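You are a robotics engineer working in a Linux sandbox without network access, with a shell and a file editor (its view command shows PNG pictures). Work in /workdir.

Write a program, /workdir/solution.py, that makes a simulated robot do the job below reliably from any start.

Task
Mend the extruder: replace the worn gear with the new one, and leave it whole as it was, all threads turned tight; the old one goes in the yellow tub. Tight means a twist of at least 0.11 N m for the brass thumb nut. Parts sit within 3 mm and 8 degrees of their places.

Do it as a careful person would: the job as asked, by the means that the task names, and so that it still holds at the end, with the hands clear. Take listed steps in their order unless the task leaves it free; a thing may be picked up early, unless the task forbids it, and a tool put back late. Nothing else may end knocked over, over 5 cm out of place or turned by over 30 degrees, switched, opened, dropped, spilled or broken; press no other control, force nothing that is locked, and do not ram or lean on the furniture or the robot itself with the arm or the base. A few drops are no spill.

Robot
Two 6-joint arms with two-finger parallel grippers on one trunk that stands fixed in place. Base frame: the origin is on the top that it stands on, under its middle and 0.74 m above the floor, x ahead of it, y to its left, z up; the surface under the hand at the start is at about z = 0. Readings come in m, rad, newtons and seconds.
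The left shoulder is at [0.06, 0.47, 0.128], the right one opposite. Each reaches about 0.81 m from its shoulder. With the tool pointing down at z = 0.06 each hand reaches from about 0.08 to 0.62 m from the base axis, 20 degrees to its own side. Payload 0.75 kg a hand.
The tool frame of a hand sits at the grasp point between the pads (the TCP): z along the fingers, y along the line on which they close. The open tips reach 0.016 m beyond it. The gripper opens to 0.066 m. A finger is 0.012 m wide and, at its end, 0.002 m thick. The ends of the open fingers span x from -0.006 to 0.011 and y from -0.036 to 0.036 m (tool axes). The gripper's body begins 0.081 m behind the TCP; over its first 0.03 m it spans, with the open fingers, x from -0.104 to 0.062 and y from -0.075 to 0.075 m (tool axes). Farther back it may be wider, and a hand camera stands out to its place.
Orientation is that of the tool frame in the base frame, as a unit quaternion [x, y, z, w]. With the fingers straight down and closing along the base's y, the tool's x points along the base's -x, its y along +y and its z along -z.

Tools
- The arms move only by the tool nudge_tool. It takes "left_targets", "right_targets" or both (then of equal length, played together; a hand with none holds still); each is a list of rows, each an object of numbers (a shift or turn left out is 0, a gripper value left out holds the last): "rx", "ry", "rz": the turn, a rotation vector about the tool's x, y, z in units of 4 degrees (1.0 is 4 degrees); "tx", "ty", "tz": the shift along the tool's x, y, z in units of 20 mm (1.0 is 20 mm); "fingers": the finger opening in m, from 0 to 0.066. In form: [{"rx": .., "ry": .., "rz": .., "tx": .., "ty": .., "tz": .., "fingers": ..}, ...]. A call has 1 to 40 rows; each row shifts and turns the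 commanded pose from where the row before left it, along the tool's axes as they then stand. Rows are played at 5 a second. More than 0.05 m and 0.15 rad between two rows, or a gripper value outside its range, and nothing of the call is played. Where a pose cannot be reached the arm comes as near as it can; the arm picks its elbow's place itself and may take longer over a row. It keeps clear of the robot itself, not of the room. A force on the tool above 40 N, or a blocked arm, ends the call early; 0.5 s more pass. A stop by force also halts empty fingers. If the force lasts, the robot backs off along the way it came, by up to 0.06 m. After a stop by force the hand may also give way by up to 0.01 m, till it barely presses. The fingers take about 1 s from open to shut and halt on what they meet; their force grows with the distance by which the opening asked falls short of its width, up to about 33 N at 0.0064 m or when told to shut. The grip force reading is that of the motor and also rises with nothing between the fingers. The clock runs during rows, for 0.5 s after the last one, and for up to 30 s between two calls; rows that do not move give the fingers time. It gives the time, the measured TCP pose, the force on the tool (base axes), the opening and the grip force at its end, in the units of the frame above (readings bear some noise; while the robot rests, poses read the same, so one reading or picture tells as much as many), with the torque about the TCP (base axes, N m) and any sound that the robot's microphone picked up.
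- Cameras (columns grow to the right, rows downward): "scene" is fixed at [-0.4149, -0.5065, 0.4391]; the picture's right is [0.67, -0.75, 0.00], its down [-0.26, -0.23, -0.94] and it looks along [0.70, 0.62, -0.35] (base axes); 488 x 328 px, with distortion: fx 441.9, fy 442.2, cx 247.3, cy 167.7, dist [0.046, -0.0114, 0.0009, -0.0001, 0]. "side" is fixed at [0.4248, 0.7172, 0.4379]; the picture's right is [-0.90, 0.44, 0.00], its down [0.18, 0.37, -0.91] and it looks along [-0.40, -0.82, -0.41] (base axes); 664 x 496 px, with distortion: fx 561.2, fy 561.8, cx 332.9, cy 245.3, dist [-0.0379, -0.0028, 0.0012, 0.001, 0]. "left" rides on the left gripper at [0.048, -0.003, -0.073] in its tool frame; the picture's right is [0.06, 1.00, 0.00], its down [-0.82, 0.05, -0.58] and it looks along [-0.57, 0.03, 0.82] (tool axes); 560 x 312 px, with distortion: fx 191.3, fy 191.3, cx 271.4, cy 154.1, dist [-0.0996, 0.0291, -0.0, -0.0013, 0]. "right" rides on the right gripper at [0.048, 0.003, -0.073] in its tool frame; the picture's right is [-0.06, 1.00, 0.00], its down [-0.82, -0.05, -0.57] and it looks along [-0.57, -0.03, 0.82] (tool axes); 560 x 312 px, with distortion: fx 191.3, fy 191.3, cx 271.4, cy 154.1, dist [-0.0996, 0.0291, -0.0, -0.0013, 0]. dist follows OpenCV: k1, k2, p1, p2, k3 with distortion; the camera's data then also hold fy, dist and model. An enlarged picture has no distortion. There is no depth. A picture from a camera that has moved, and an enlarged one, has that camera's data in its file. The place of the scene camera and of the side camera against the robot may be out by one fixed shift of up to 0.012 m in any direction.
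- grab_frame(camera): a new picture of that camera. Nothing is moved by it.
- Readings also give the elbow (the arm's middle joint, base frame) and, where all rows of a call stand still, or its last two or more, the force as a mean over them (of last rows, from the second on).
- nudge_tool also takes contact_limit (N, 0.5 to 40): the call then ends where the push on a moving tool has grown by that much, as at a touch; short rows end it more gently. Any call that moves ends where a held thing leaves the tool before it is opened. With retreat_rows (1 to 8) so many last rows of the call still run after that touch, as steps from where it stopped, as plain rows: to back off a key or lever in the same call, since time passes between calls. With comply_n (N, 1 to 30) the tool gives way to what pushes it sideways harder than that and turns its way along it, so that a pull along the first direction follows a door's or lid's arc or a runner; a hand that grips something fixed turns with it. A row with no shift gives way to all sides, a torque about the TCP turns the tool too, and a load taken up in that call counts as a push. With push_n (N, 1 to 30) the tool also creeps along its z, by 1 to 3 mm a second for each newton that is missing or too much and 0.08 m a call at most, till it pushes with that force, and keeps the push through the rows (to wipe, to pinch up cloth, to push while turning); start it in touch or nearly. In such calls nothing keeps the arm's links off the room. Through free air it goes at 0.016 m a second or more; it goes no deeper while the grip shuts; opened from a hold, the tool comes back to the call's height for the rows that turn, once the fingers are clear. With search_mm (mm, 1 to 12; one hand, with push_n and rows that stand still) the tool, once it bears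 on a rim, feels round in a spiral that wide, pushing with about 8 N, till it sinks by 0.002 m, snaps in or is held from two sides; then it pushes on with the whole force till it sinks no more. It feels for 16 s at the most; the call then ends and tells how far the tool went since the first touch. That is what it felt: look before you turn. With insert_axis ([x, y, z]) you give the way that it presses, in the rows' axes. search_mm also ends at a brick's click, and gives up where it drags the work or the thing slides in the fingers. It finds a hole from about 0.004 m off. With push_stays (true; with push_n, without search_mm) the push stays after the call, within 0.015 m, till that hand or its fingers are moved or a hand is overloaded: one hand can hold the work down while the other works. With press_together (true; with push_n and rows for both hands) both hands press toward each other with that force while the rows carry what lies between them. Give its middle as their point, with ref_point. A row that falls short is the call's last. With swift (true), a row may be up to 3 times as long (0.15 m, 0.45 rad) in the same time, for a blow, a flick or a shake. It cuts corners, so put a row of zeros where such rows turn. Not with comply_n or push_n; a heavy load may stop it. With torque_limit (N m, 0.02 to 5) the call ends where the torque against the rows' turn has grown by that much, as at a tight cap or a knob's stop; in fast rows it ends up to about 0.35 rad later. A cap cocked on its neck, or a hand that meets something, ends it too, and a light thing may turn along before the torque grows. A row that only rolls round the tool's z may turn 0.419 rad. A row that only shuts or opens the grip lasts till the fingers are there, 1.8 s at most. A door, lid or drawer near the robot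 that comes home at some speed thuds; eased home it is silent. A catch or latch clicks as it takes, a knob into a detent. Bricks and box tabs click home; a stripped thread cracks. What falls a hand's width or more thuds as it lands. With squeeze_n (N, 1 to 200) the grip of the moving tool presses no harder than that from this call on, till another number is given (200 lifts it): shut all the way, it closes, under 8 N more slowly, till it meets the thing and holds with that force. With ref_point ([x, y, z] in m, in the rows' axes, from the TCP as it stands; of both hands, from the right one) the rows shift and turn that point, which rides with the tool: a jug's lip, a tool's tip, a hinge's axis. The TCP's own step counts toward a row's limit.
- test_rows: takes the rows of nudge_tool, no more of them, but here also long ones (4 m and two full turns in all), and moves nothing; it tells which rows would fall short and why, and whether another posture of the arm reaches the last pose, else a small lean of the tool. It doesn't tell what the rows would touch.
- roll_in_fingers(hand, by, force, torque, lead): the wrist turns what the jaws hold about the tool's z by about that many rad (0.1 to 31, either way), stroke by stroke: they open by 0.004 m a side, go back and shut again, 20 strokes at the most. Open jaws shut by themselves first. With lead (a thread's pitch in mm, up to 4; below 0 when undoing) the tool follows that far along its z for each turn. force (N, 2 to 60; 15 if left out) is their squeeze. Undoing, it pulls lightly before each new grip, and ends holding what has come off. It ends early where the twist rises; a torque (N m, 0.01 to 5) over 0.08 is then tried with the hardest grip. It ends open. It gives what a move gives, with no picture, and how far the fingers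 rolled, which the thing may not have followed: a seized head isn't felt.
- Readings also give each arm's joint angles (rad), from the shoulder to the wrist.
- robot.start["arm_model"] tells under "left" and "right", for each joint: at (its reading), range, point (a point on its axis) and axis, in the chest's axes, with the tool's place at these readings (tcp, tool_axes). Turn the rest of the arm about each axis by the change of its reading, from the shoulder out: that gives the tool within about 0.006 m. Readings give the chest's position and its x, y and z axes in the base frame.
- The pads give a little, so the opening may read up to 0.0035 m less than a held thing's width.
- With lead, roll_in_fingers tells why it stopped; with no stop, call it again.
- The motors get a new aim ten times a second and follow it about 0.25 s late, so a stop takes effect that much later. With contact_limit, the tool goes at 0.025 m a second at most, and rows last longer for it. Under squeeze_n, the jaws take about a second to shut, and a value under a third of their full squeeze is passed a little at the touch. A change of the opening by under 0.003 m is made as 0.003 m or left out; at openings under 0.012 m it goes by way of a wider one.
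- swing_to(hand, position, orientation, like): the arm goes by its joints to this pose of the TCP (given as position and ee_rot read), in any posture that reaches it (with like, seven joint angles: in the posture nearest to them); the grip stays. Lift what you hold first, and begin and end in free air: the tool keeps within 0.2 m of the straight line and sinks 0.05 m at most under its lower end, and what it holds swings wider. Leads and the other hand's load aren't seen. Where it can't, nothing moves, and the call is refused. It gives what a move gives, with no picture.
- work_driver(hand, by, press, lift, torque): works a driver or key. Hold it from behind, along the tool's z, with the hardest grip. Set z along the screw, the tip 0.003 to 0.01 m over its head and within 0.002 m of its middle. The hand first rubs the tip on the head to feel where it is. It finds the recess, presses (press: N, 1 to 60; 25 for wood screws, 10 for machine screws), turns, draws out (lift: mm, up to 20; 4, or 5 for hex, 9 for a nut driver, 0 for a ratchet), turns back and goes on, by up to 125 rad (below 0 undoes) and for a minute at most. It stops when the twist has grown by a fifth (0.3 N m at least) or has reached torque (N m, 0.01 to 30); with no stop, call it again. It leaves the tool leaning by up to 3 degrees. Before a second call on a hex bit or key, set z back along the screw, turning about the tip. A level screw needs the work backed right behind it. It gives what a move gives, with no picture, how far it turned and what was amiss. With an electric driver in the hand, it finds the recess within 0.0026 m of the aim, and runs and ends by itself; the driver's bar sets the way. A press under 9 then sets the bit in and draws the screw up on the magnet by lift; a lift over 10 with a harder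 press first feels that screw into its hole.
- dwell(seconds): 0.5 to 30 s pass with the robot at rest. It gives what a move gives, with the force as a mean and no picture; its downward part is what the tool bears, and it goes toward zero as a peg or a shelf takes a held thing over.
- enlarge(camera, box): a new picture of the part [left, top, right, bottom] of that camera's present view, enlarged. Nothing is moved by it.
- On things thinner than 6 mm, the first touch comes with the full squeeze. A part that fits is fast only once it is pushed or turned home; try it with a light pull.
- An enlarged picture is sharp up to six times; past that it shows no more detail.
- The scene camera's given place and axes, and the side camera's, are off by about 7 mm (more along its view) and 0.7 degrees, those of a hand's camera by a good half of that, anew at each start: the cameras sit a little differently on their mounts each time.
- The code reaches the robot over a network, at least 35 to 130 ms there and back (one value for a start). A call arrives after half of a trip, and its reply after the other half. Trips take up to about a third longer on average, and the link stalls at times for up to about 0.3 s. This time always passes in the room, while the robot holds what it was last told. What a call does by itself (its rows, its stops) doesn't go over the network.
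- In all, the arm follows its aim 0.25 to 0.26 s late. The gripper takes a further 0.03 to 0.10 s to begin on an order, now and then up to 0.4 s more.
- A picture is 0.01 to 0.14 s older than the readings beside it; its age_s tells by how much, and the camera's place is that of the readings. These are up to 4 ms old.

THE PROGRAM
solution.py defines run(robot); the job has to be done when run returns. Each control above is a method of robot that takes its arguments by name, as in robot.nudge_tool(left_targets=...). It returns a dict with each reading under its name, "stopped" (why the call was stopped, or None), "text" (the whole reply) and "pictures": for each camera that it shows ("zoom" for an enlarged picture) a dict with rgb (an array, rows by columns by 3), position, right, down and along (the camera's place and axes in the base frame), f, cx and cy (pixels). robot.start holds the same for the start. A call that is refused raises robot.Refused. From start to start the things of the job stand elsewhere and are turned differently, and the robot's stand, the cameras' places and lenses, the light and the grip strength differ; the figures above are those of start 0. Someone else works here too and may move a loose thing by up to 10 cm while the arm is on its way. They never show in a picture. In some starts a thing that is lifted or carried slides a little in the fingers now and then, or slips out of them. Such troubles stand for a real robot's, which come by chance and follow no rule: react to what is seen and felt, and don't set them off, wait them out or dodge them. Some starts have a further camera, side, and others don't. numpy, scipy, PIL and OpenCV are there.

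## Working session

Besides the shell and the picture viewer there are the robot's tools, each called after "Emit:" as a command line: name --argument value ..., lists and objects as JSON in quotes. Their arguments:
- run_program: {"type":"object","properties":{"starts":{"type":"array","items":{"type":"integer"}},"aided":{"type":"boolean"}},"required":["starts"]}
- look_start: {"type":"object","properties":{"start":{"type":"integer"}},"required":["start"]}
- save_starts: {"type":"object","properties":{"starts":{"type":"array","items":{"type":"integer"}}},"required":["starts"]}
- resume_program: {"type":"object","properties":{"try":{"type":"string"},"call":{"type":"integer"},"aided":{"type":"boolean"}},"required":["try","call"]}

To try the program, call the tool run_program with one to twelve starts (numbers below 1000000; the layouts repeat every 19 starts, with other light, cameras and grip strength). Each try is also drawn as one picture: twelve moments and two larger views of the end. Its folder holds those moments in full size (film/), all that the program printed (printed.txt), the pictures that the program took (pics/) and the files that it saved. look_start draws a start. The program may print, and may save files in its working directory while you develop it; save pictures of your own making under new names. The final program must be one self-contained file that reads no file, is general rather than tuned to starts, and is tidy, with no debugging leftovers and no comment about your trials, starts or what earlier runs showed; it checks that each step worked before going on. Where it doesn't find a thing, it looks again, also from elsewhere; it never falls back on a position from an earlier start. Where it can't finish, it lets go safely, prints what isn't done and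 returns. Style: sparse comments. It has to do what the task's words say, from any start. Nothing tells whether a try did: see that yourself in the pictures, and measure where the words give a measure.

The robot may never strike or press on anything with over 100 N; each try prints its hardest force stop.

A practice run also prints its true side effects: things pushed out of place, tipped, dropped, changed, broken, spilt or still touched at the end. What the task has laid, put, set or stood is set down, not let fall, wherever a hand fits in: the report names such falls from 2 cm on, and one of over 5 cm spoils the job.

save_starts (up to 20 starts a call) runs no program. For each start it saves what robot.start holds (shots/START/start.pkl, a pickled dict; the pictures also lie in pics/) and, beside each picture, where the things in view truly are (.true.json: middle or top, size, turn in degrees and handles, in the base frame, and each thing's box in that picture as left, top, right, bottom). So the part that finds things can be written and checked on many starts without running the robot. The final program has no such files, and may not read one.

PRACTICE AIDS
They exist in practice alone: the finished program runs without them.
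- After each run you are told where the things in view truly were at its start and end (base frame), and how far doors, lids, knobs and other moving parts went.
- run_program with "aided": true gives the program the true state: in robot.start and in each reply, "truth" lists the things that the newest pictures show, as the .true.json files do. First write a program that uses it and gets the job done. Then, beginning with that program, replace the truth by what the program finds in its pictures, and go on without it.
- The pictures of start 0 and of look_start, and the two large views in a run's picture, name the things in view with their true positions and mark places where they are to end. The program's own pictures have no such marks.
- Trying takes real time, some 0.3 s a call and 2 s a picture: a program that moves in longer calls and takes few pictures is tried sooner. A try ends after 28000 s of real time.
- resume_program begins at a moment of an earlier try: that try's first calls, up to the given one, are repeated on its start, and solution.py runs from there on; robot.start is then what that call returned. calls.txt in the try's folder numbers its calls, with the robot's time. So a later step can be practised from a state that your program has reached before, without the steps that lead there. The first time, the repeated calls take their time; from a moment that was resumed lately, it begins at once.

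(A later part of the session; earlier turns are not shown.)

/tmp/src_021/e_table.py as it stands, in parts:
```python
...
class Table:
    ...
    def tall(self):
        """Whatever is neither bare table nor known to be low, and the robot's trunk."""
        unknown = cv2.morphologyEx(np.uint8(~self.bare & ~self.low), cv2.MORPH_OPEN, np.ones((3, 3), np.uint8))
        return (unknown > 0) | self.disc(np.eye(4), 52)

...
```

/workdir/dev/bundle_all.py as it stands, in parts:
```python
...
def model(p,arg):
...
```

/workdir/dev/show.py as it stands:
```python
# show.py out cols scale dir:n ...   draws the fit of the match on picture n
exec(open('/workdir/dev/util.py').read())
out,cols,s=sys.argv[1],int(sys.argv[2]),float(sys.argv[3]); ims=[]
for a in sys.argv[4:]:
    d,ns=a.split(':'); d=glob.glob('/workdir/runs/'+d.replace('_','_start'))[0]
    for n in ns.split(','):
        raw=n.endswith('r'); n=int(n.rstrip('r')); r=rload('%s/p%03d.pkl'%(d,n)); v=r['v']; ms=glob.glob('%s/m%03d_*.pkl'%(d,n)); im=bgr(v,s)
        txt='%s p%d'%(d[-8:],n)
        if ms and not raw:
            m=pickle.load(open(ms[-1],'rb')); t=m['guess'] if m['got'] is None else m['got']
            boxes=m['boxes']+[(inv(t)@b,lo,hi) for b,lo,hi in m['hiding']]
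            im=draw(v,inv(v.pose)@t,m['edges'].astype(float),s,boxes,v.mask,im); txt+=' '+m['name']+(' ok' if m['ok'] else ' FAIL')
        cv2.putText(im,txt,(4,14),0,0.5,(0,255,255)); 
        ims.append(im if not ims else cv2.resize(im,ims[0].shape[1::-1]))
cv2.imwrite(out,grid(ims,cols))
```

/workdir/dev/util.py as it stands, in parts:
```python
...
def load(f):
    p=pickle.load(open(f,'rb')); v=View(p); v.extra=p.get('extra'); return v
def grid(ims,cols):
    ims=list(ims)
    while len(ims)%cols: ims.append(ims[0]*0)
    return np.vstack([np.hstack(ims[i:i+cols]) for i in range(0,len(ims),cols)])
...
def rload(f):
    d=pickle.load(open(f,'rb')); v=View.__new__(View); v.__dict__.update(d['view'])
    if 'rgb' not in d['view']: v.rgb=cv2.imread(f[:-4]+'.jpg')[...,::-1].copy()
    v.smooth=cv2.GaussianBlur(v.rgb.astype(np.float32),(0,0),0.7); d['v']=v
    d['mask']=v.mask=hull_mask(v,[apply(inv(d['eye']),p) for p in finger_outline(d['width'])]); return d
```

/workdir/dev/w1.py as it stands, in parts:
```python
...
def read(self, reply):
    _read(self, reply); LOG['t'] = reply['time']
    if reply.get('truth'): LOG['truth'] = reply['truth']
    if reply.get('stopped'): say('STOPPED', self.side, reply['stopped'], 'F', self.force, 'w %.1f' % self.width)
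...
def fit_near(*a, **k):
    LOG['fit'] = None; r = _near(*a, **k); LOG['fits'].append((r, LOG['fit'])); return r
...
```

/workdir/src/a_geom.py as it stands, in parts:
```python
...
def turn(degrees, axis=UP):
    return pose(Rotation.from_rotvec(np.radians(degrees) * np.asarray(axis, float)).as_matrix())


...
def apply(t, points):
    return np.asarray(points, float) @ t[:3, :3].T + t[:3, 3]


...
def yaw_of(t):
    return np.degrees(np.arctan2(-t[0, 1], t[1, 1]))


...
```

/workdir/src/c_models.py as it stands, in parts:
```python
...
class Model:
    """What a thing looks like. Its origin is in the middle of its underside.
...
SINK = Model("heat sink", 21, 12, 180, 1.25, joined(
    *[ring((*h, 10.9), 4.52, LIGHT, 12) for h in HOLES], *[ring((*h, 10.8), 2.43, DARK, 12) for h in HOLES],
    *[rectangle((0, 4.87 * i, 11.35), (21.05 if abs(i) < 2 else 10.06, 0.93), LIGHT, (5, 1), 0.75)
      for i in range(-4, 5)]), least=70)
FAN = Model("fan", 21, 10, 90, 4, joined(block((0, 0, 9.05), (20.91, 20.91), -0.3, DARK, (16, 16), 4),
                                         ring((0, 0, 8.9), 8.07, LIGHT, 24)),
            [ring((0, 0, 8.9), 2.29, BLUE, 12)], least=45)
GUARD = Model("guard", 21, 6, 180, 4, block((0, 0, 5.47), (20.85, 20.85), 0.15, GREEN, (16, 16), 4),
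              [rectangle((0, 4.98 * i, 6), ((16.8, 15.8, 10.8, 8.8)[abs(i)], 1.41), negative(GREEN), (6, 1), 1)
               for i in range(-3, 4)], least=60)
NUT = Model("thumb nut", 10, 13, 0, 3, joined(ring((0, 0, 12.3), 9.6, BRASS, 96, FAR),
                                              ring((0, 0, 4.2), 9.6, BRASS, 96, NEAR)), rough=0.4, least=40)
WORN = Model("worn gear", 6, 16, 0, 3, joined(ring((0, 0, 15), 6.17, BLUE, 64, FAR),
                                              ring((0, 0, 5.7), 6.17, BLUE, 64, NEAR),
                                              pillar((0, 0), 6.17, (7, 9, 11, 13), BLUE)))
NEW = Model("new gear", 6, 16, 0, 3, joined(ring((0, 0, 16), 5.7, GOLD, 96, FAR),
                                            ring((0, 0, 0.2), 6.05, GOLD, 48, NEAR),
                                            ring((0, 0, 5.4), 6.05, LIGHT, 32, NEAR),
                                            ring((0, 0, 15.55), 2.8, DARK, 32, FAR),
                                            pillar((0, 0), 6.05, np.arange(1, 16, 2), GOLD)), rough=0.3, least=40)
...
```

```bash
cd /workdir; echo 63; awk '/put_on . fan/{c=1} c' runs/023_start63/printed.txt | cut -c1-150 | head -34; echo 60;  grep -v '^ *$' runs/023_start60/printed.txt | tail -42 | cut -c1-150 | head -30; echo 65; grep -E "spot_for|->.*y.*t0.0\)$|find|dish|tub" runs/023_start65/printed.txt | cut -c1-150
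```

```text
63
 556 c348 put_on L fan
 563 c351  p088 extruder ok sh 0.85 n 113 (204.5 11.7 2.3 y78.7 t1.6) d [ 0.37 -0.52  1.94 -0.43  0.93  0.67]
 564 c353  p089 fan ok sh 0.86 n 70 (211.4 15.4 111.9 y79.4 t1.3) d [-0.15  0.02 -0.22  0.19  0.1  -0.05]
 564 c354  p090 extruder ok sh 0.91 n 86 (204.2 10.6 2.7 y78.4 t1.7) d [-1.1   0.08  0.38  0.04  0.11 -0.28]
 568 c356  settle 2 True [-0.26 -0.32  0.42 -0.02 -0.04  0.02]
 569 c357    at (0.4 -1.2 104.2 y0.0 t0.3) F [ 0.9 -7.8 12.5]
 569 c358  p091 fan ok sh 0.95 n 78 (204.8 13.5 106.4 y78.0 t2.5) d [-0.32 -0.06 -0.48  0.05  0.49 -0.46]
 570 c359    at (-0.1 -1.5 103.8 y-0.0 t0.8) F [-1.8  7.3  6.4]
 570 c360  p092 fan ok sh 0.93 n 76 (205.0 13.3 106.4 y78.2 t2.5) d [-0.04  0.03 -0.05  0.19  0.08 -0.16]
 572 c362  p093 extruder ok sh 0.90 n 100 (204.7 10.6 3.0 y78.5 t2.4) d [ 0.11 -0.48  0.23 -0.13  0.72  0.04]
 573 c364  p094 fan ok sh 0.89 n 72 (210.0 17.4 116.0 y79.3 t1.5) d [ 0.39  0.05  0.58 -0.14 -0.68  0.5 ]
 573 c365  p095 extruder ok sh 0.88 n 89 (204.7 10.3 3.7 y78.6 t2.2) d [-0.33 -0.09  0.68  0.03 -0.2   0.18]
 579 c369  settle 4 True [ 0.57 -0.18 -0.13 -0.06  0.13  0.09]
 581 c370    at (0.7 -0.4 103.4 y-0.0 t0.1) F [ 0.9 -7.1 11.5]
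 581 c371  p096 fan ok sh 0.94 n 76 (204.7 14.7 106.7 y78.3 t2.7) d [-0.22 -0.06 -0.32 -0.08  0.39 -0.32]
 582 c372    at (0.3 -0.7 103.2 y0.1 t0.5) F [-1.7  1.4  8.9]
 582 c373  p097 fan ok sh 0.93 n 75 (204.8 14.6 106.9 y78.9 t2.6) d [ 0.07  0.02  0.1   0.05 -0.16  0.12]
 583 c375  p098 extruder ok sh 0.87 n 117 (203.8 10.0 3.5 y78.6 t2.9) d [-0.5   0.77 -0.17 -0.06  0.66 -0.04]
 584 c377  p099 fan ok sh 0.88 n 71 (203.9 16.2 117.2 y78.8 t2.4) d [ 0.19  0.04  0.29  0.02 -0.36  0.28]
 584 c378  p100 extruder ok sh 0.87 n 95 (204.6 9.6 3.8 y78.4 t2.7) d [-0.29 -0.82  0.32 -0.01 -0.22 -0.24]
 586 c379  settle 1 True [ 0.3  -0.62 -0.96 -0.09 -0.12  0.29]
 588 c380    at (0.7 -0.7 103.6 y0.2 t0.2) F [ 0.7 -2.9  9.3]
 588 c381  p101 fan ok sh 0.94 n 76 (204.9 14.6 107.0 y78.3 t3.1) d [-0.21 -0.07 -0.33 -0.12  0.4  -0.3 ]
 589 c382    at (0.4 -0.9 103.2 y0.3 t0.5) F [-2.   8.8  5.2]
 589 c383  p102 fan ok sh 0.96 n 79 (204.9 14.4 106.7 y78.5 t3.3) d [-0.17  0.01 -0.23  0.14  0.22 -0.13]
 590 c385  p103 extruder ok sh 0.85 n 106 (204.6 10.0 3.1 y78.5 t3.2) d [ 0.45  0.12 -0.7  -0.02  0.53  0.19]
 592 c387  p104 fan ok sh 0.86 n 70 (204.4 17.3 119.8 y78.8 t2.4) d [ 0.39  0.07  0.57  0.   -0.68  0.44]
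 592 c388  p105 extruder ok sh 0.84 n 88 (204.4 9.8 4.0 y78.8 t3.4) d [-0.26  0.13  0.88  0.13  0.27  0.22]
 594 c389  settle 1 True [-0.22 -0.18 -0.31  0.16 -0.12 -0.25]
 595 c390    at (0.5 -0.6 103.3 y-0.8 t0.1) F [-0.4 -3.3 10.7]
 595 c391  p106 fan ok sh 0.91 n 74 (205.0 16.1 106.8 y77.8 t3.9) d [-0.19 -0.06 -0.29 -0.13  0.37 -0.25]
 596 c392    at (0.3 -1.0 103.1 y0.2 t0.5) F [-1.4  9.4  6.1]
 596 c393  p107 fan ok sh 0.85 n 69 (205.4 16.2 107.1 y79.2 t3.6) d [ 0.17  0.06  0.26  0.13 -0.34  0.19]
 597 c395  p108 extruder ok sh 0.84 n 118 (204.2 9.5 3.6 y78.3 t3.3) d [-0.3   0.07 -0.42 -0.2  -0.21 -0.44]
60
 522 c340  p079 extruder ok sh 0.73 n 96 (289.0 -60.0 0.6 y-71.1 t0.4) d [ 1.2  -0.09  0.55  0.02  0.09  0.36]
 523 c342  p080 heat sink ok sh 0.84 n 155 (290.2 -59.9 112.1 y-71.2 t0.7) d [-0.12  0.   -0.11 -0.06  0.14  0.04]
 523 c343  p081 extruder ok sh 0.74 n 95 (289.2 -59.2 0.6 y-71.1 t0.2) d [-0.68  0.43  0.03  0.07 -0.14 -0.09]
 527 c346  settle 3 True [ 0.48  0.28  1.04  0.   -0.08 -0.11]
 528 c347    at (0.3 -0.3 101.2 y0.0 t0.2) F [-0.1  1.1  3. ]
 528 c348  p082 heat sink ok sh 0.81 n 150 (289.3 -60.1 101.9 y-71.3 t0.3) d [ 0.06  0.05  0.04  0.43 -0.19 -0.2 ]
 531 c349    at (-0.1 0.4 69.4 y-0.0 t0.1) F [-0.6  3.   7.6]
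 531 c350  p083 heat sink ok sh 0.79 n 146 (289.6 -59.2 69.9 y-71.0 t0.4) d [-0.07  0.   -0.1  -0.19  0.16  0.12]
 531 c350  release R
 533 c351   -> (289.6 -59.2 69.9 y-71.0 t0.4) in stand (-0.2 0.4 69.3 y0.1 t0.3) F [-0.8  0.3 -0.1]
 534 c352  is_home R heat sink
 534 c353   p084 extruder ok sh 0.93 n 302 (289.2 -58.9 0.2 y-71.2 t0.8) d [-0.34  0.07 -0.47 -0.22  0.5  -0.01]
 534 c354   p085 heat sink ok sh 0.87 n 177 (289.7 -59.7 69.8 y-71.1 t0.6) d [-0.02 -0.11 -0.31  0.19 -0.13  0.09]
 534 c354   -> True
 534 c354 pick_up R fan
 542 c359  p086 fan ok sh 1.00 n 100 (162.2 30.4 -0.5 y-162.0 t0.7) d [-0.65  0.2  -0.64 -0.09  0.7  -0.08]
 544 c361  p087 fan FAIL sh 0.02 n 2 (157.4 22.0 -0.4 y-162.1 t0.0) d [ 7.19  6.47  0.19 -0.    0.01 -0.08]
 544 c361  find R fan (162.2 30.4 -0.5 y-162.0 t0.0) 120
 550 c365   p089 fan ok sh 1.00 n 100 (183.6 116.1 2.2 y-160.8 t0.4) d [ 1.28  1.11  2.74 -0.4  -0.11  1.27]
1255, in mount
    self.fetch(part, arm)
    ~~~~~~~~~~^^^^^^^^^^^
  File "solution.py", line 1221, in fetch
    self.pick_up(first, part)
    ~~~~~~~~~~~~^^^^^^^^^^^^^
  File "solution.py", line 1349, in g
    r = f(self, *a, **k)
  File "solution.py", line 1056, in pick_up
    self.travel(arm, tool(above))
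    ~~~~~~~~~~~^^^^^^^^^^^^^^^^^^
65
  12 c8    find L extruder (220.0 0.0 0.0 y-0.0 t0.0) 210 (24, 15, 4, 90)
  36 c25   find R extruder (143.9 -93.4 0.6 y43.6 t0.2) 110 (24, 15, 4, 90)
  52 c38   find_tray dish
  52 c38    find L dish (220.0 250.0 0.0 y-0.0 t0.0) 200
  52 c41     p020 dish ok sh 1.00 n 48 (127.4 229.2 0.8 y81.9 t0.2) d [-2.36 -2.9   0.8   0.08  0.18  1.91]
  52 c41   find_tray yellow tub
  54 c42    find R yellow tub (220.0 -250.0 0.0 y-0.0 t0.0) 200
  55 c45     p022 yellow tub ok sh 1.00 n 85 (136.4 -292.4 -0.4 y20.6 t1.1) d [-3.57 -2.3  -0.36 -1.05  0.21  0.59]
  55 c45   spot_for new gear [L,R]
  55 c45    -> (175.0 30.0 0.0 y-15.4 t0.0)
 142 c90  spot_for thumb nut [R]
 142 c90   -> (115.0 75.0 0.0 y23.6 t0.0)
 241 c145 spot_for thumb nut [R]
 241 c145  -> (70.0 -210.0 0.0 y116.4 t0.0)
 271 c166 spot_for guard [R]
 271 c166  -> (10.0 -270.0 0.0 y42.4 t0.0)
 296 c184 spot_for fan [R]
    self.set_down(arm, self.spot_for(part, [arm]))
  File "solution.py", line 979, in spot_for
```

```bash
cd /workdir && grep -E "extruder" runs/023_start63/printed.txt | sed -n '30,52p' | cut -c1-150; python3 dev/show.py pics/m.png 2 1.25 023_63:83,88,90,105
```

```text
 274 c158  p046 extruder ok sh 0.98 n 262 (204.1 11.6 0.1 y78.1 t0.2) d [ 0.07  0.59 -0.62  0.04 -0.17  0.  ]
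 299 c174  p049 extruder ok sh 0.92 n 216 (204.4 12.0 0.7 y77.8 t0.5) d [ 0.48 -0.28  0.59 -0.45  0.25 -0.26]
 301 c176  p050 extruder ok sh 0.93 n 195 (204.4 11.7 0.5 y78.0 t0.5) d [-0.32 -0.08 -0.09 -0.04  0.03  0.15]
 343 c205  p053 extruder ok sh 0.87 n 307 (204.4 11.4 1.1 y78.0 t0.5) d [-0.3  -0.17  0.59  0.06  0.09 -0.05]
 345 c207  p054 extruder ok sh 0.83 n 267 (204.1 11.8 1.0 y78.0 t0.3) d [ 0.41  0.3  -0.07  0.15 -0.11  0.04]
 377 c224  p057 extruder ok sh 0.91 n 238 (205.5 9.3 1.1 y81.2 t0.5) d [-2.18 -1.91  0.18  0.45  0.43  3.21]
 379 c226  p058 extruder ok sh 0.88 n 190 (206.7 10.5 1.1 y80.4 t0.2) d [ 0.79 -0.75  0.4  -0.15 -0.22 -0.06]
 439 c271  p066 extruder ok sh 0.84 n 169 (204.3 12.2 1.5 y77.9 t0.2) d [ 0.91  2.77  0.62 -0.18 -0.21 -2.19]
 441 c274  p068 extruder ok sh 0.82 n 149 (204.5 11.8 1.4 y77.9 t0.3) d [-0.35 -0.34 -0.07 -0.   -0.12 -0.08]
 454 c284   p069 extruder ok sh 0.88 n 181 (204.2 11.9 0.7 y77.9 t0.3) d [ 0.01  0.29 -0.71  0.01 -0.04  0.03]
 481 c304   TRUE extruder motor [0.211, 0.018, 0.053] -101.0 tilt 0
 520 c318  p078 extruder ok sh 0.87 n 81 (204.1 11.9 1.8 y78.0 t0.6) d [ 0.08  0.15  1.16 -0.1   0.7   0.17]
 521 c321  p080 extruder ok sh 0.91 n 81 (203.9 11.0 1.5 y77.9 t0.6) d [-0.96 -0.04 -0.3   0.    0.08 -0.13]
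 537 c334   p083 extruder ok sh 0.84 n 269 (203.9 11.4 0.4 y78.0 t0.6) d [ 0.38  0.09 -1.12 -0.01  0.    0.08]
 563 c351  p088 extruder ok sh 0.85 n 113 (204.5 11.7 2.3 y78.7 t1.6) d [ 0.37 -0.52  1.94 -0.43  0.93  0.67]
 564 c354  p090 extruder ok sh 0.91 n 86 (204.2 10.6 2.7 y78.4 t1.7) d [-1.1   0.08  0.38  0.04  0.11 -0.28]
 572 c362  p093 extruder ok sh 0.90 n 100 (204.7 10.6 3.0 y78.5 t2.4) d [ 0.11 -0.48  0.23 -0.13  0.72  0.04]
 573 c365  p095 extruder ok sh 0.88 n 89 (204.7 10.3 3.7 y78.6 t2.2) d [-0.33 -0.09  0.68  0.03 -0.2   0.18]
 583 c375  p098 extruder ok sh 0.87 n 117 (203.8 10.0 3.5 y78.6 t2.9) d [-0.5   0.77 -0.17 -0.06  0.66 -0.04]
 584 c378  p100 extruder ok sh 0.87 n 95 (204.6 9.6 3.8 y78.4 t2.7) d [-0.29 -0.82  0.32 -0.01 -0.22 -0.24]
 590 c385  p103 extruder ok sh 0.85 n 106 (204.6 10.0 3.1 y78.5 t3.2) d [ 0.45  0.12 -0.7  -0.02  0.53  0.19]
 592 c388  p105 extruder ok sh 0.84 n 88 (204.4 9.8 4.0 y78.8 t3.4) d [-0.26  0.13  0.88  0.13  0.27  0.22]
 597 c395  p108 extruder ok sh 0.84 n 118 (204.2 9.5 3.6 y78.3 t3.3) d [-0.3   0.07 -0.42 -0.2  -0.21 -0.44]
```

View /workdir/pics/m.png

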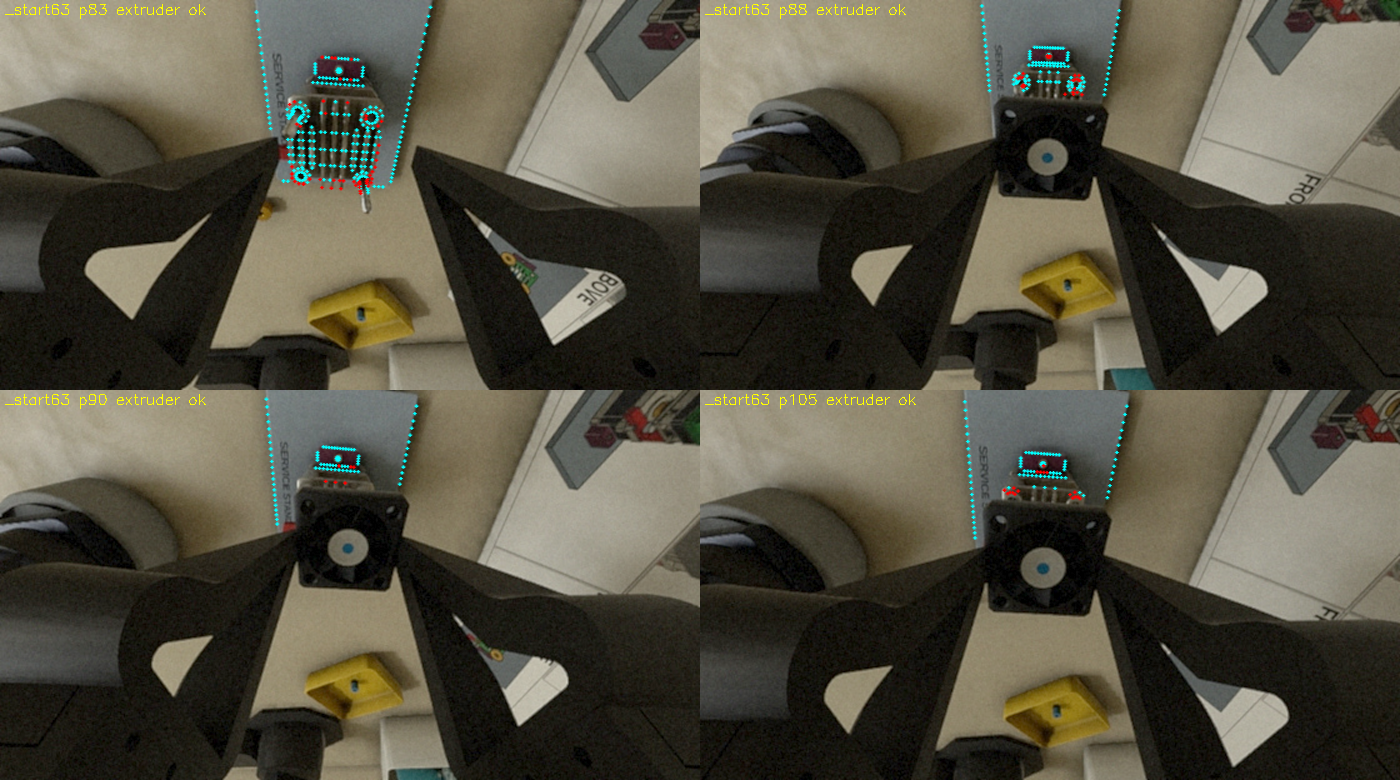

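```bash
cd /workdir && cat > dev/s1.py <<'E'
exec(open('/workdir/dev/util.py').read())
from multiprocessing import Pool
cv2.setNumThreads(1)
def model_of(m):
    M=Model('e',66,111,180,7,m['edges'][:m['outline']].astype(float),[m['edges'][m['outline']:].astype(float)],m['boxes'],least=60); return M
def one(run):
    S=[]
    for f in sorted(glob.glob(run+'/m*_extr.pkl')):
        m=pickle.load(open(f,'rb')); pf=run+'/p'+os.path.basename(f)[1:4]+'.pkl'; d=pickle.load(open(pf,'rb'))
        if m['ok']: S.append((m,pf,d))
    out=[]
    for i,(m,pf,d) in enumerate(S):
        if not d['load'] or m['doubt'][0]>6: continue
        nxt=[s for s in S[i+1:] if not s[2]['load']][:1]; prv=[s for s in S[:i] if not s[2]['load'] and s[2]['side']==d['side']][-1]
        if not nxt or nxt[0][2]['side']!=d['side']: continue
        ref=nxt[0][0]['got']; v=rload(pf)['v']; M=model_of(m); g=m['guess']; res=[]
        top=lambda t: apply(t,(0,0,50))
        def lean(like):
            t=like@turn(yaw_of(g)-yaw_of(like)); t[:2,3]+=(top(g)-top(t))[:2]; return t
        for guess,doubt in [(g,m['doubt'])]+[(lean(l),(5,u,t,2)) for l in (np.eye(4),prv[0]['got']) for u,t in ((2,0.4),(0.6,0.15),(0.3,0.06))]:
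            sh,t=fit_near(v,M,guess,doubt,m['hiding']); res.append(np.r_[d['tool'][:3,:3].T@(apply(t,(0,0,106))-apply(ref,(0,0,106))),sh])
        out.append((d['load'],pf[14:],np.array(res)))
    return out
if __name__=='__main__':
    R=sum(Pool(2).map(one,sorted(glob.glob('/workdir/runs/02[123]_*'))),[])
    for k in ('new gear','heat sink','fan','guard','thumb nut'):
        A=np.array([r[2] for r in R if r[0]==k]); print(k,len(A))
        for j in range(A.shape[1]): print('  ',j,'mean',A[:,j].mean(0),'sd',A[:,j].std(0),'max',np.abs(A[:,j,:2]).max(0),'min sh %.2f'%A[:,j,3].min())
E
time python3 dev/s1.py
```

```text
new gear 26
   0 mean [ 0.03 -0.04 -0.59  0.87] sd [0.27 0.34 0.55 0.05] max [0.58 0.94] min sh 0.77
   1 mean [-0.01 -0.01 -0.56  0.87] sd [0.29 0.33 0.54 0.05] max [0.58 0.95] min sh 0.77
   2 mean [-0.04  0.02 -0.31  0.87] sd [0.35 0.34 0.54 0.04] max [0.65 0.91] min sh 0.78
   3 mean [-0.05  0.04  0.08  0.87] sd [0.4  0.34 0.62 0.05] max [0.69 0.83] min sh 0.77
   4 mean [ 0.2   0.06 -0.59  0.87] sd [0.35 0.37 0.56 0.04] max [0.8  0.91] min sh 0.77
   5 mean [ 0.38  0.11 -0.5   0.87] sd [0.49 0.42 0.58 0.04] max [1.24 1.04] min sh 0.78
   6 mean [ 0.43  0.13 -0.33  0.86] sd [0.54 0.44 0.65 0.04] max [1.43 1.15] min sh 0.77
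heat sink 24
   0 mean [-0.28 -0.3  -1.21  0.9 ] sd [0.4  0.58 0.75 0.06] max [1.46 1.3 ] min sh 0.76
   1 mean [-0.59 -0.16 -0.94  0.88] sd [0.3  0.4  0.63 0.06] max [1.18 0.87] min sh 0.75
   2 mean [-0.65 -0.03 -0.39  0.87] sd [0.33 0.43 0.49 0.06] max [1.21 0.89] min sh 0.74
   3 mean [-0.64 -0.   -0.02  0.88] sd [0.36 0.46 0.47 0.06] max [1.2  0.94] min sh 0.74
   4 mean [-0.46 -0.23 -1.04  0.89] sd [0.37 0.45 0.67 0.06] max [1.31 1.14] min sh 0.76
   5 mean [-0.46 -0.17 -0.73  0.89] sd [0.44 0.39 0.56 0.06] max [1.54 0.89] min sh 0.76
   6 mean [-0.44 -0.18 -0.51  0.88] sd [0.48 0.41 0.54 0.06] max [1.57 0.92] min sh 0.76
fan 22
   0 mean [ 0.79 -0.11 -1.7   0.91] sd [0.63 0.68 0.8  0.04] max [2.72 1.3 ] min sh 0.82
   1 mean [ 0.33  0.02 -1.08  0.89] sd [0.53 0.55 0.53 0.08] max [2.06 1.23] min sh 0.58
   2 mean [-0.12  0.04 -0.39  0.87] sd [0.56 0.46 0.36 0.08] max [2.03 1.01] min sh 0.59
   3 mean [-0.23  0.06 -0.13  0.86] sd [0.58 0.43 0.32 0.07] max [2.   0.98] min sh 0.59
   4 mean [ 0.46 -0.01 -1.29  0.91] sd [0.43 0.62 0.56 0.04] max [1.31 1.3 ] min sh 0.81
   5 mean [ 0.2   0.02 -0.85  0.9 ] sd [0.41 0.59 0.44 0.04] max [1.12 1.2 ] min sh 0.81
   6 mean [ 0.13  0.05 -0.67  0.9 ] sd [0.4  0.58 0.42 0.04] max [1.04 1.11] min sh 0.80
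guard 23
   0 mean [-0.46 -0.42 -1.15  0.93] sd [0.54 0.46 0.67 0.07] max [1.52 1.2 ] min sh 0.75
   1 mean [-0.44 -0.13 -1.05  0.92] sd [0.48 0.39 0.5  0.07] max [1.3  0.92] min sh 0.75
   2 mean [-0.42  0.02 -0.66  0.91] sd [0.42 0.37 0.39 0.08] max [1.08 0.72] min sh 0.67
   3 mean [-0.39  0.04 -0.33  0.91] sd [0.42 0.38 0.33 0.09] max [1.1  0.67] min sh 0.63
   4 mean [-0.34 -0.28 -1.19  0.92] sd [0.49 0.4  0.53 0.07] max [1.31 1.04] min sh 0.75
   5 mean [-0.15 -0.2  -0.96  0.91] sd [0.48 0.42 0.39 0.08] max [1.08 1.1 ] min sh 0.68
   6 mean [-0.06 -0.2  -0.67  0.9 ] sd [0.51 0.43 0.4  0.09] max [1.09 1.16] min sh 0.64
thumb nut 44
   0 mean [ 0.09 -0.27 -0.61  0.94] sd [0.38 0.28 0.54 0.05] max [1.2  0.96] min sh 0.80
   1 mean [ 0.04 -0.2  -0.48  0.94] sd [0.31 0.25 0.39 0.05] max [0.95 0.62] min sh 0.80
   2 mean [-0.16 -0.07 -0.13  0.94] sd [0.35 0.29 0.41 0.05] max [1.01 0.83] min sh 0.80
   3 mean [-0.25 -0.02  0.04  0.93] sd [0.43 0.34 0.44 0.05] max [1.26 0.97] min sh 0.80
   4 mean [ 0.03 -0.19 -0.48  0.94] sd [0.32 0.28 0.39 0.05] max [0.95 0.64] min sh 0.80
   5 mean [-0.19 -0.07 -0.21  0.93] sd [0.39 0.36 0.42 0.05] max [1.16 1.05] min sh 0.83
   6 mean [-0.28 -0.03 -0.14  0.92] sd [0.5  0.38 0.53 0.05] max [1.68 1.16] min sh 0.81
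real	0m10.672s
user	0m18.252s
sys	0m0.250s
```

```bash
cd /workdir && cat > dev/tm.py <<'E'
exec(open('/workdir/dev/util.py').read())
exec(open('/workdir/dev/rec.py').read())
def getjob(run,step):
    f=glob.glob('/workdir/runs/%s/mark_%d_*.bin'%(run,step))[0]
    u=type('U',(pickle.Unpickler,),{'persistent_load':lambda s,p: None if p[0]=='robot' else globals()[p[1]] if p[0]=='class' else np.zeros(p[1],p[2])})
    job=u(open(f,'rb')).load()[1]
    for p in job.nuts+job.plates+[job.worn,job.new]: p.model=[m for m in (NUT,SINK,FAN,GUARD,WORN,NEW) if m.name==p.name][0]
    return job
def drawmap(job,extra=()):
    T=job.table; im=np.zeros(T.SHAPE+(3,),np.uint8); im[T.bare]=(170,170,170); im[T.low&~T.bare]=(160,80,0); im[T.tall()]=(0,0,120)
    s=3; im=cv2.resize(im,None,fx=s,fy=s,interpolation=0); px=lambda p:tuple(((np.array(p[:2])-T.CORNER)/T.CELL*s+s/2).astype(int)[::-1].tolist())
    def sq(t,h,c): cv2.polylines(im,[np.array([px(p) for p in apply(t,[(h[0],h[1],0),(h[0],-h[1],0),(-h[0],-h[1],0),(-h[0],h[1],0)])])],True,c,1)
    sq(job.stand,(65,50),(255,255,0)); sq(job.tub,(60,60),(0,255,255)); sq(job.dish,(60,60),(255,255,255))
    for a in job.arms:
        for r in (170,548): cv2.circle(im,px(a.chain.points[0]),int(r/T.CELL*s),(0,160,0),1)
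    for p in job.nuts+job.plates+[job.worn,job.new]:
        if p.place is not None: sq(p.place,(p.model.half,)*2,(255,0,255))
    if job.relay is not None: cv2.circle(im,px(job.relay[:3,3]),int(32/5*s),(0,128,255),1)
    for t in extra: sq(t,(21,21),(0,255,0))
    return im[::-1,::-1].copy()
if __name__=='__main__':
    cv2.imwrite('/workdir/pics/m.png',grid([drawmap(getjob(*(a.split(':')[0],int(a.split(':')[1])))) for a in sys.argv[1:]],2))
E
python3 dev/tm.py 023_start65:4 023_start55:6 023_start60:6 023_start63:6
```

```text
(no output)
```

View /workdir/pics/m.png

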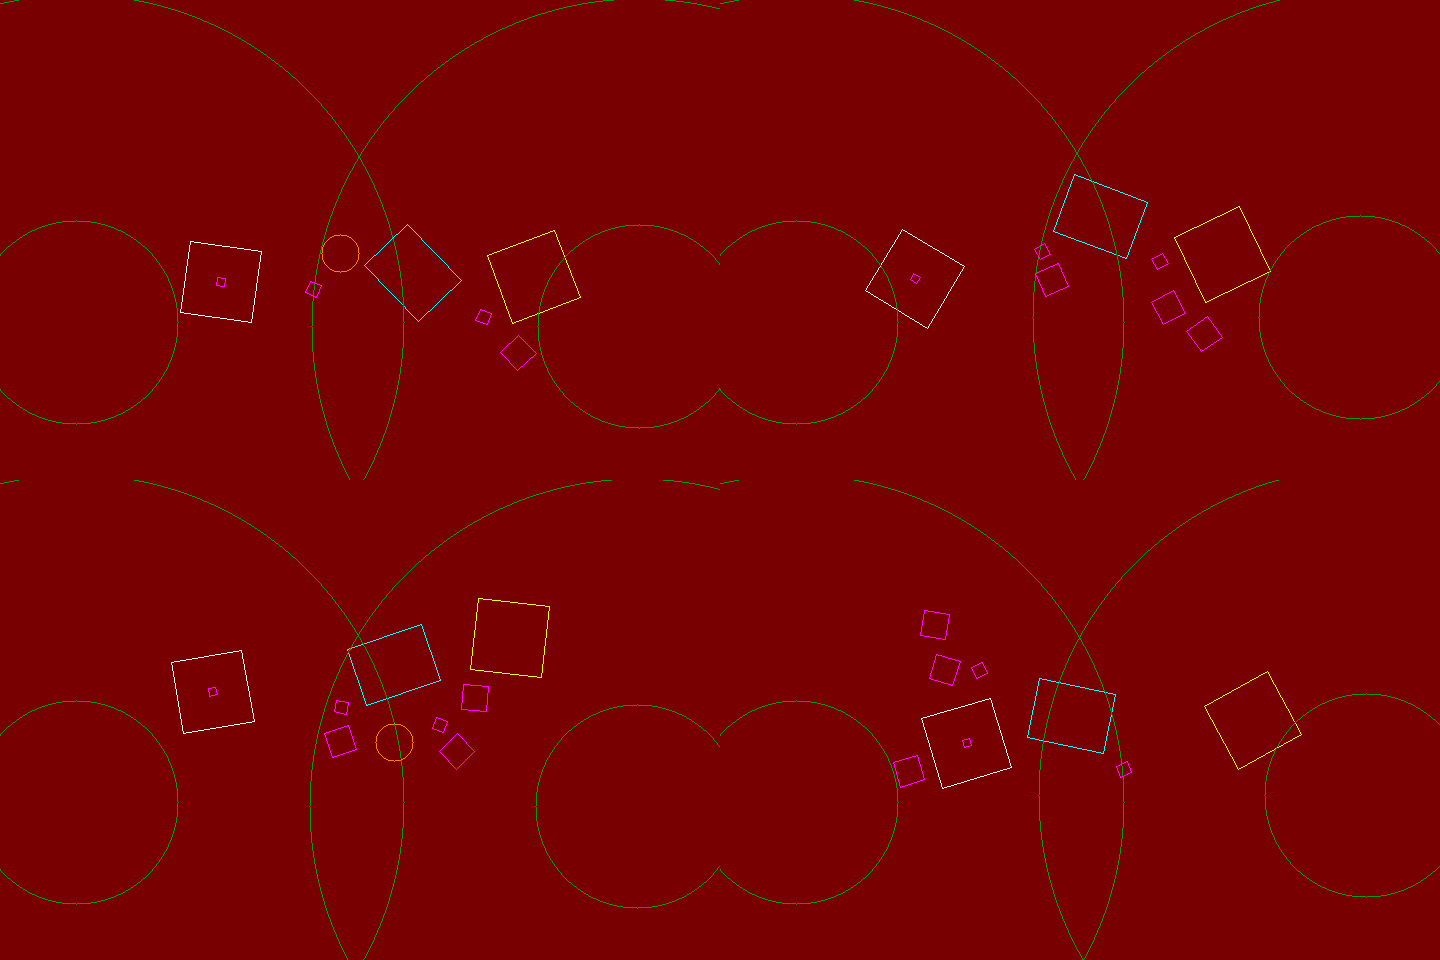

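```bash
cd /workdir && sed -i 's/^    return job$/    job.table.points=Table().points; return job/' dev/tm.py && sed -i 's/^        LOG\[.n.\] = 500$/        LOG["n"] = 500; job.table.points = Table().points/' dev/w1.py && python3 dev/tm.py 023_start65:4 023_start55:6 023_start60:6 023_start63:6 && python3 -c "
import cv2;a=cv2.imread('pics/m.png');b=cv2.hconcat([cv2.resize(cv2.imread('runs/023_start65/p%03d.jpg'%n),(720,401)) for n in (17,18)]);cv2.imwrite('pics/m.png',cv2.vconcat([a,b]))"
```

```text
(no output)
```

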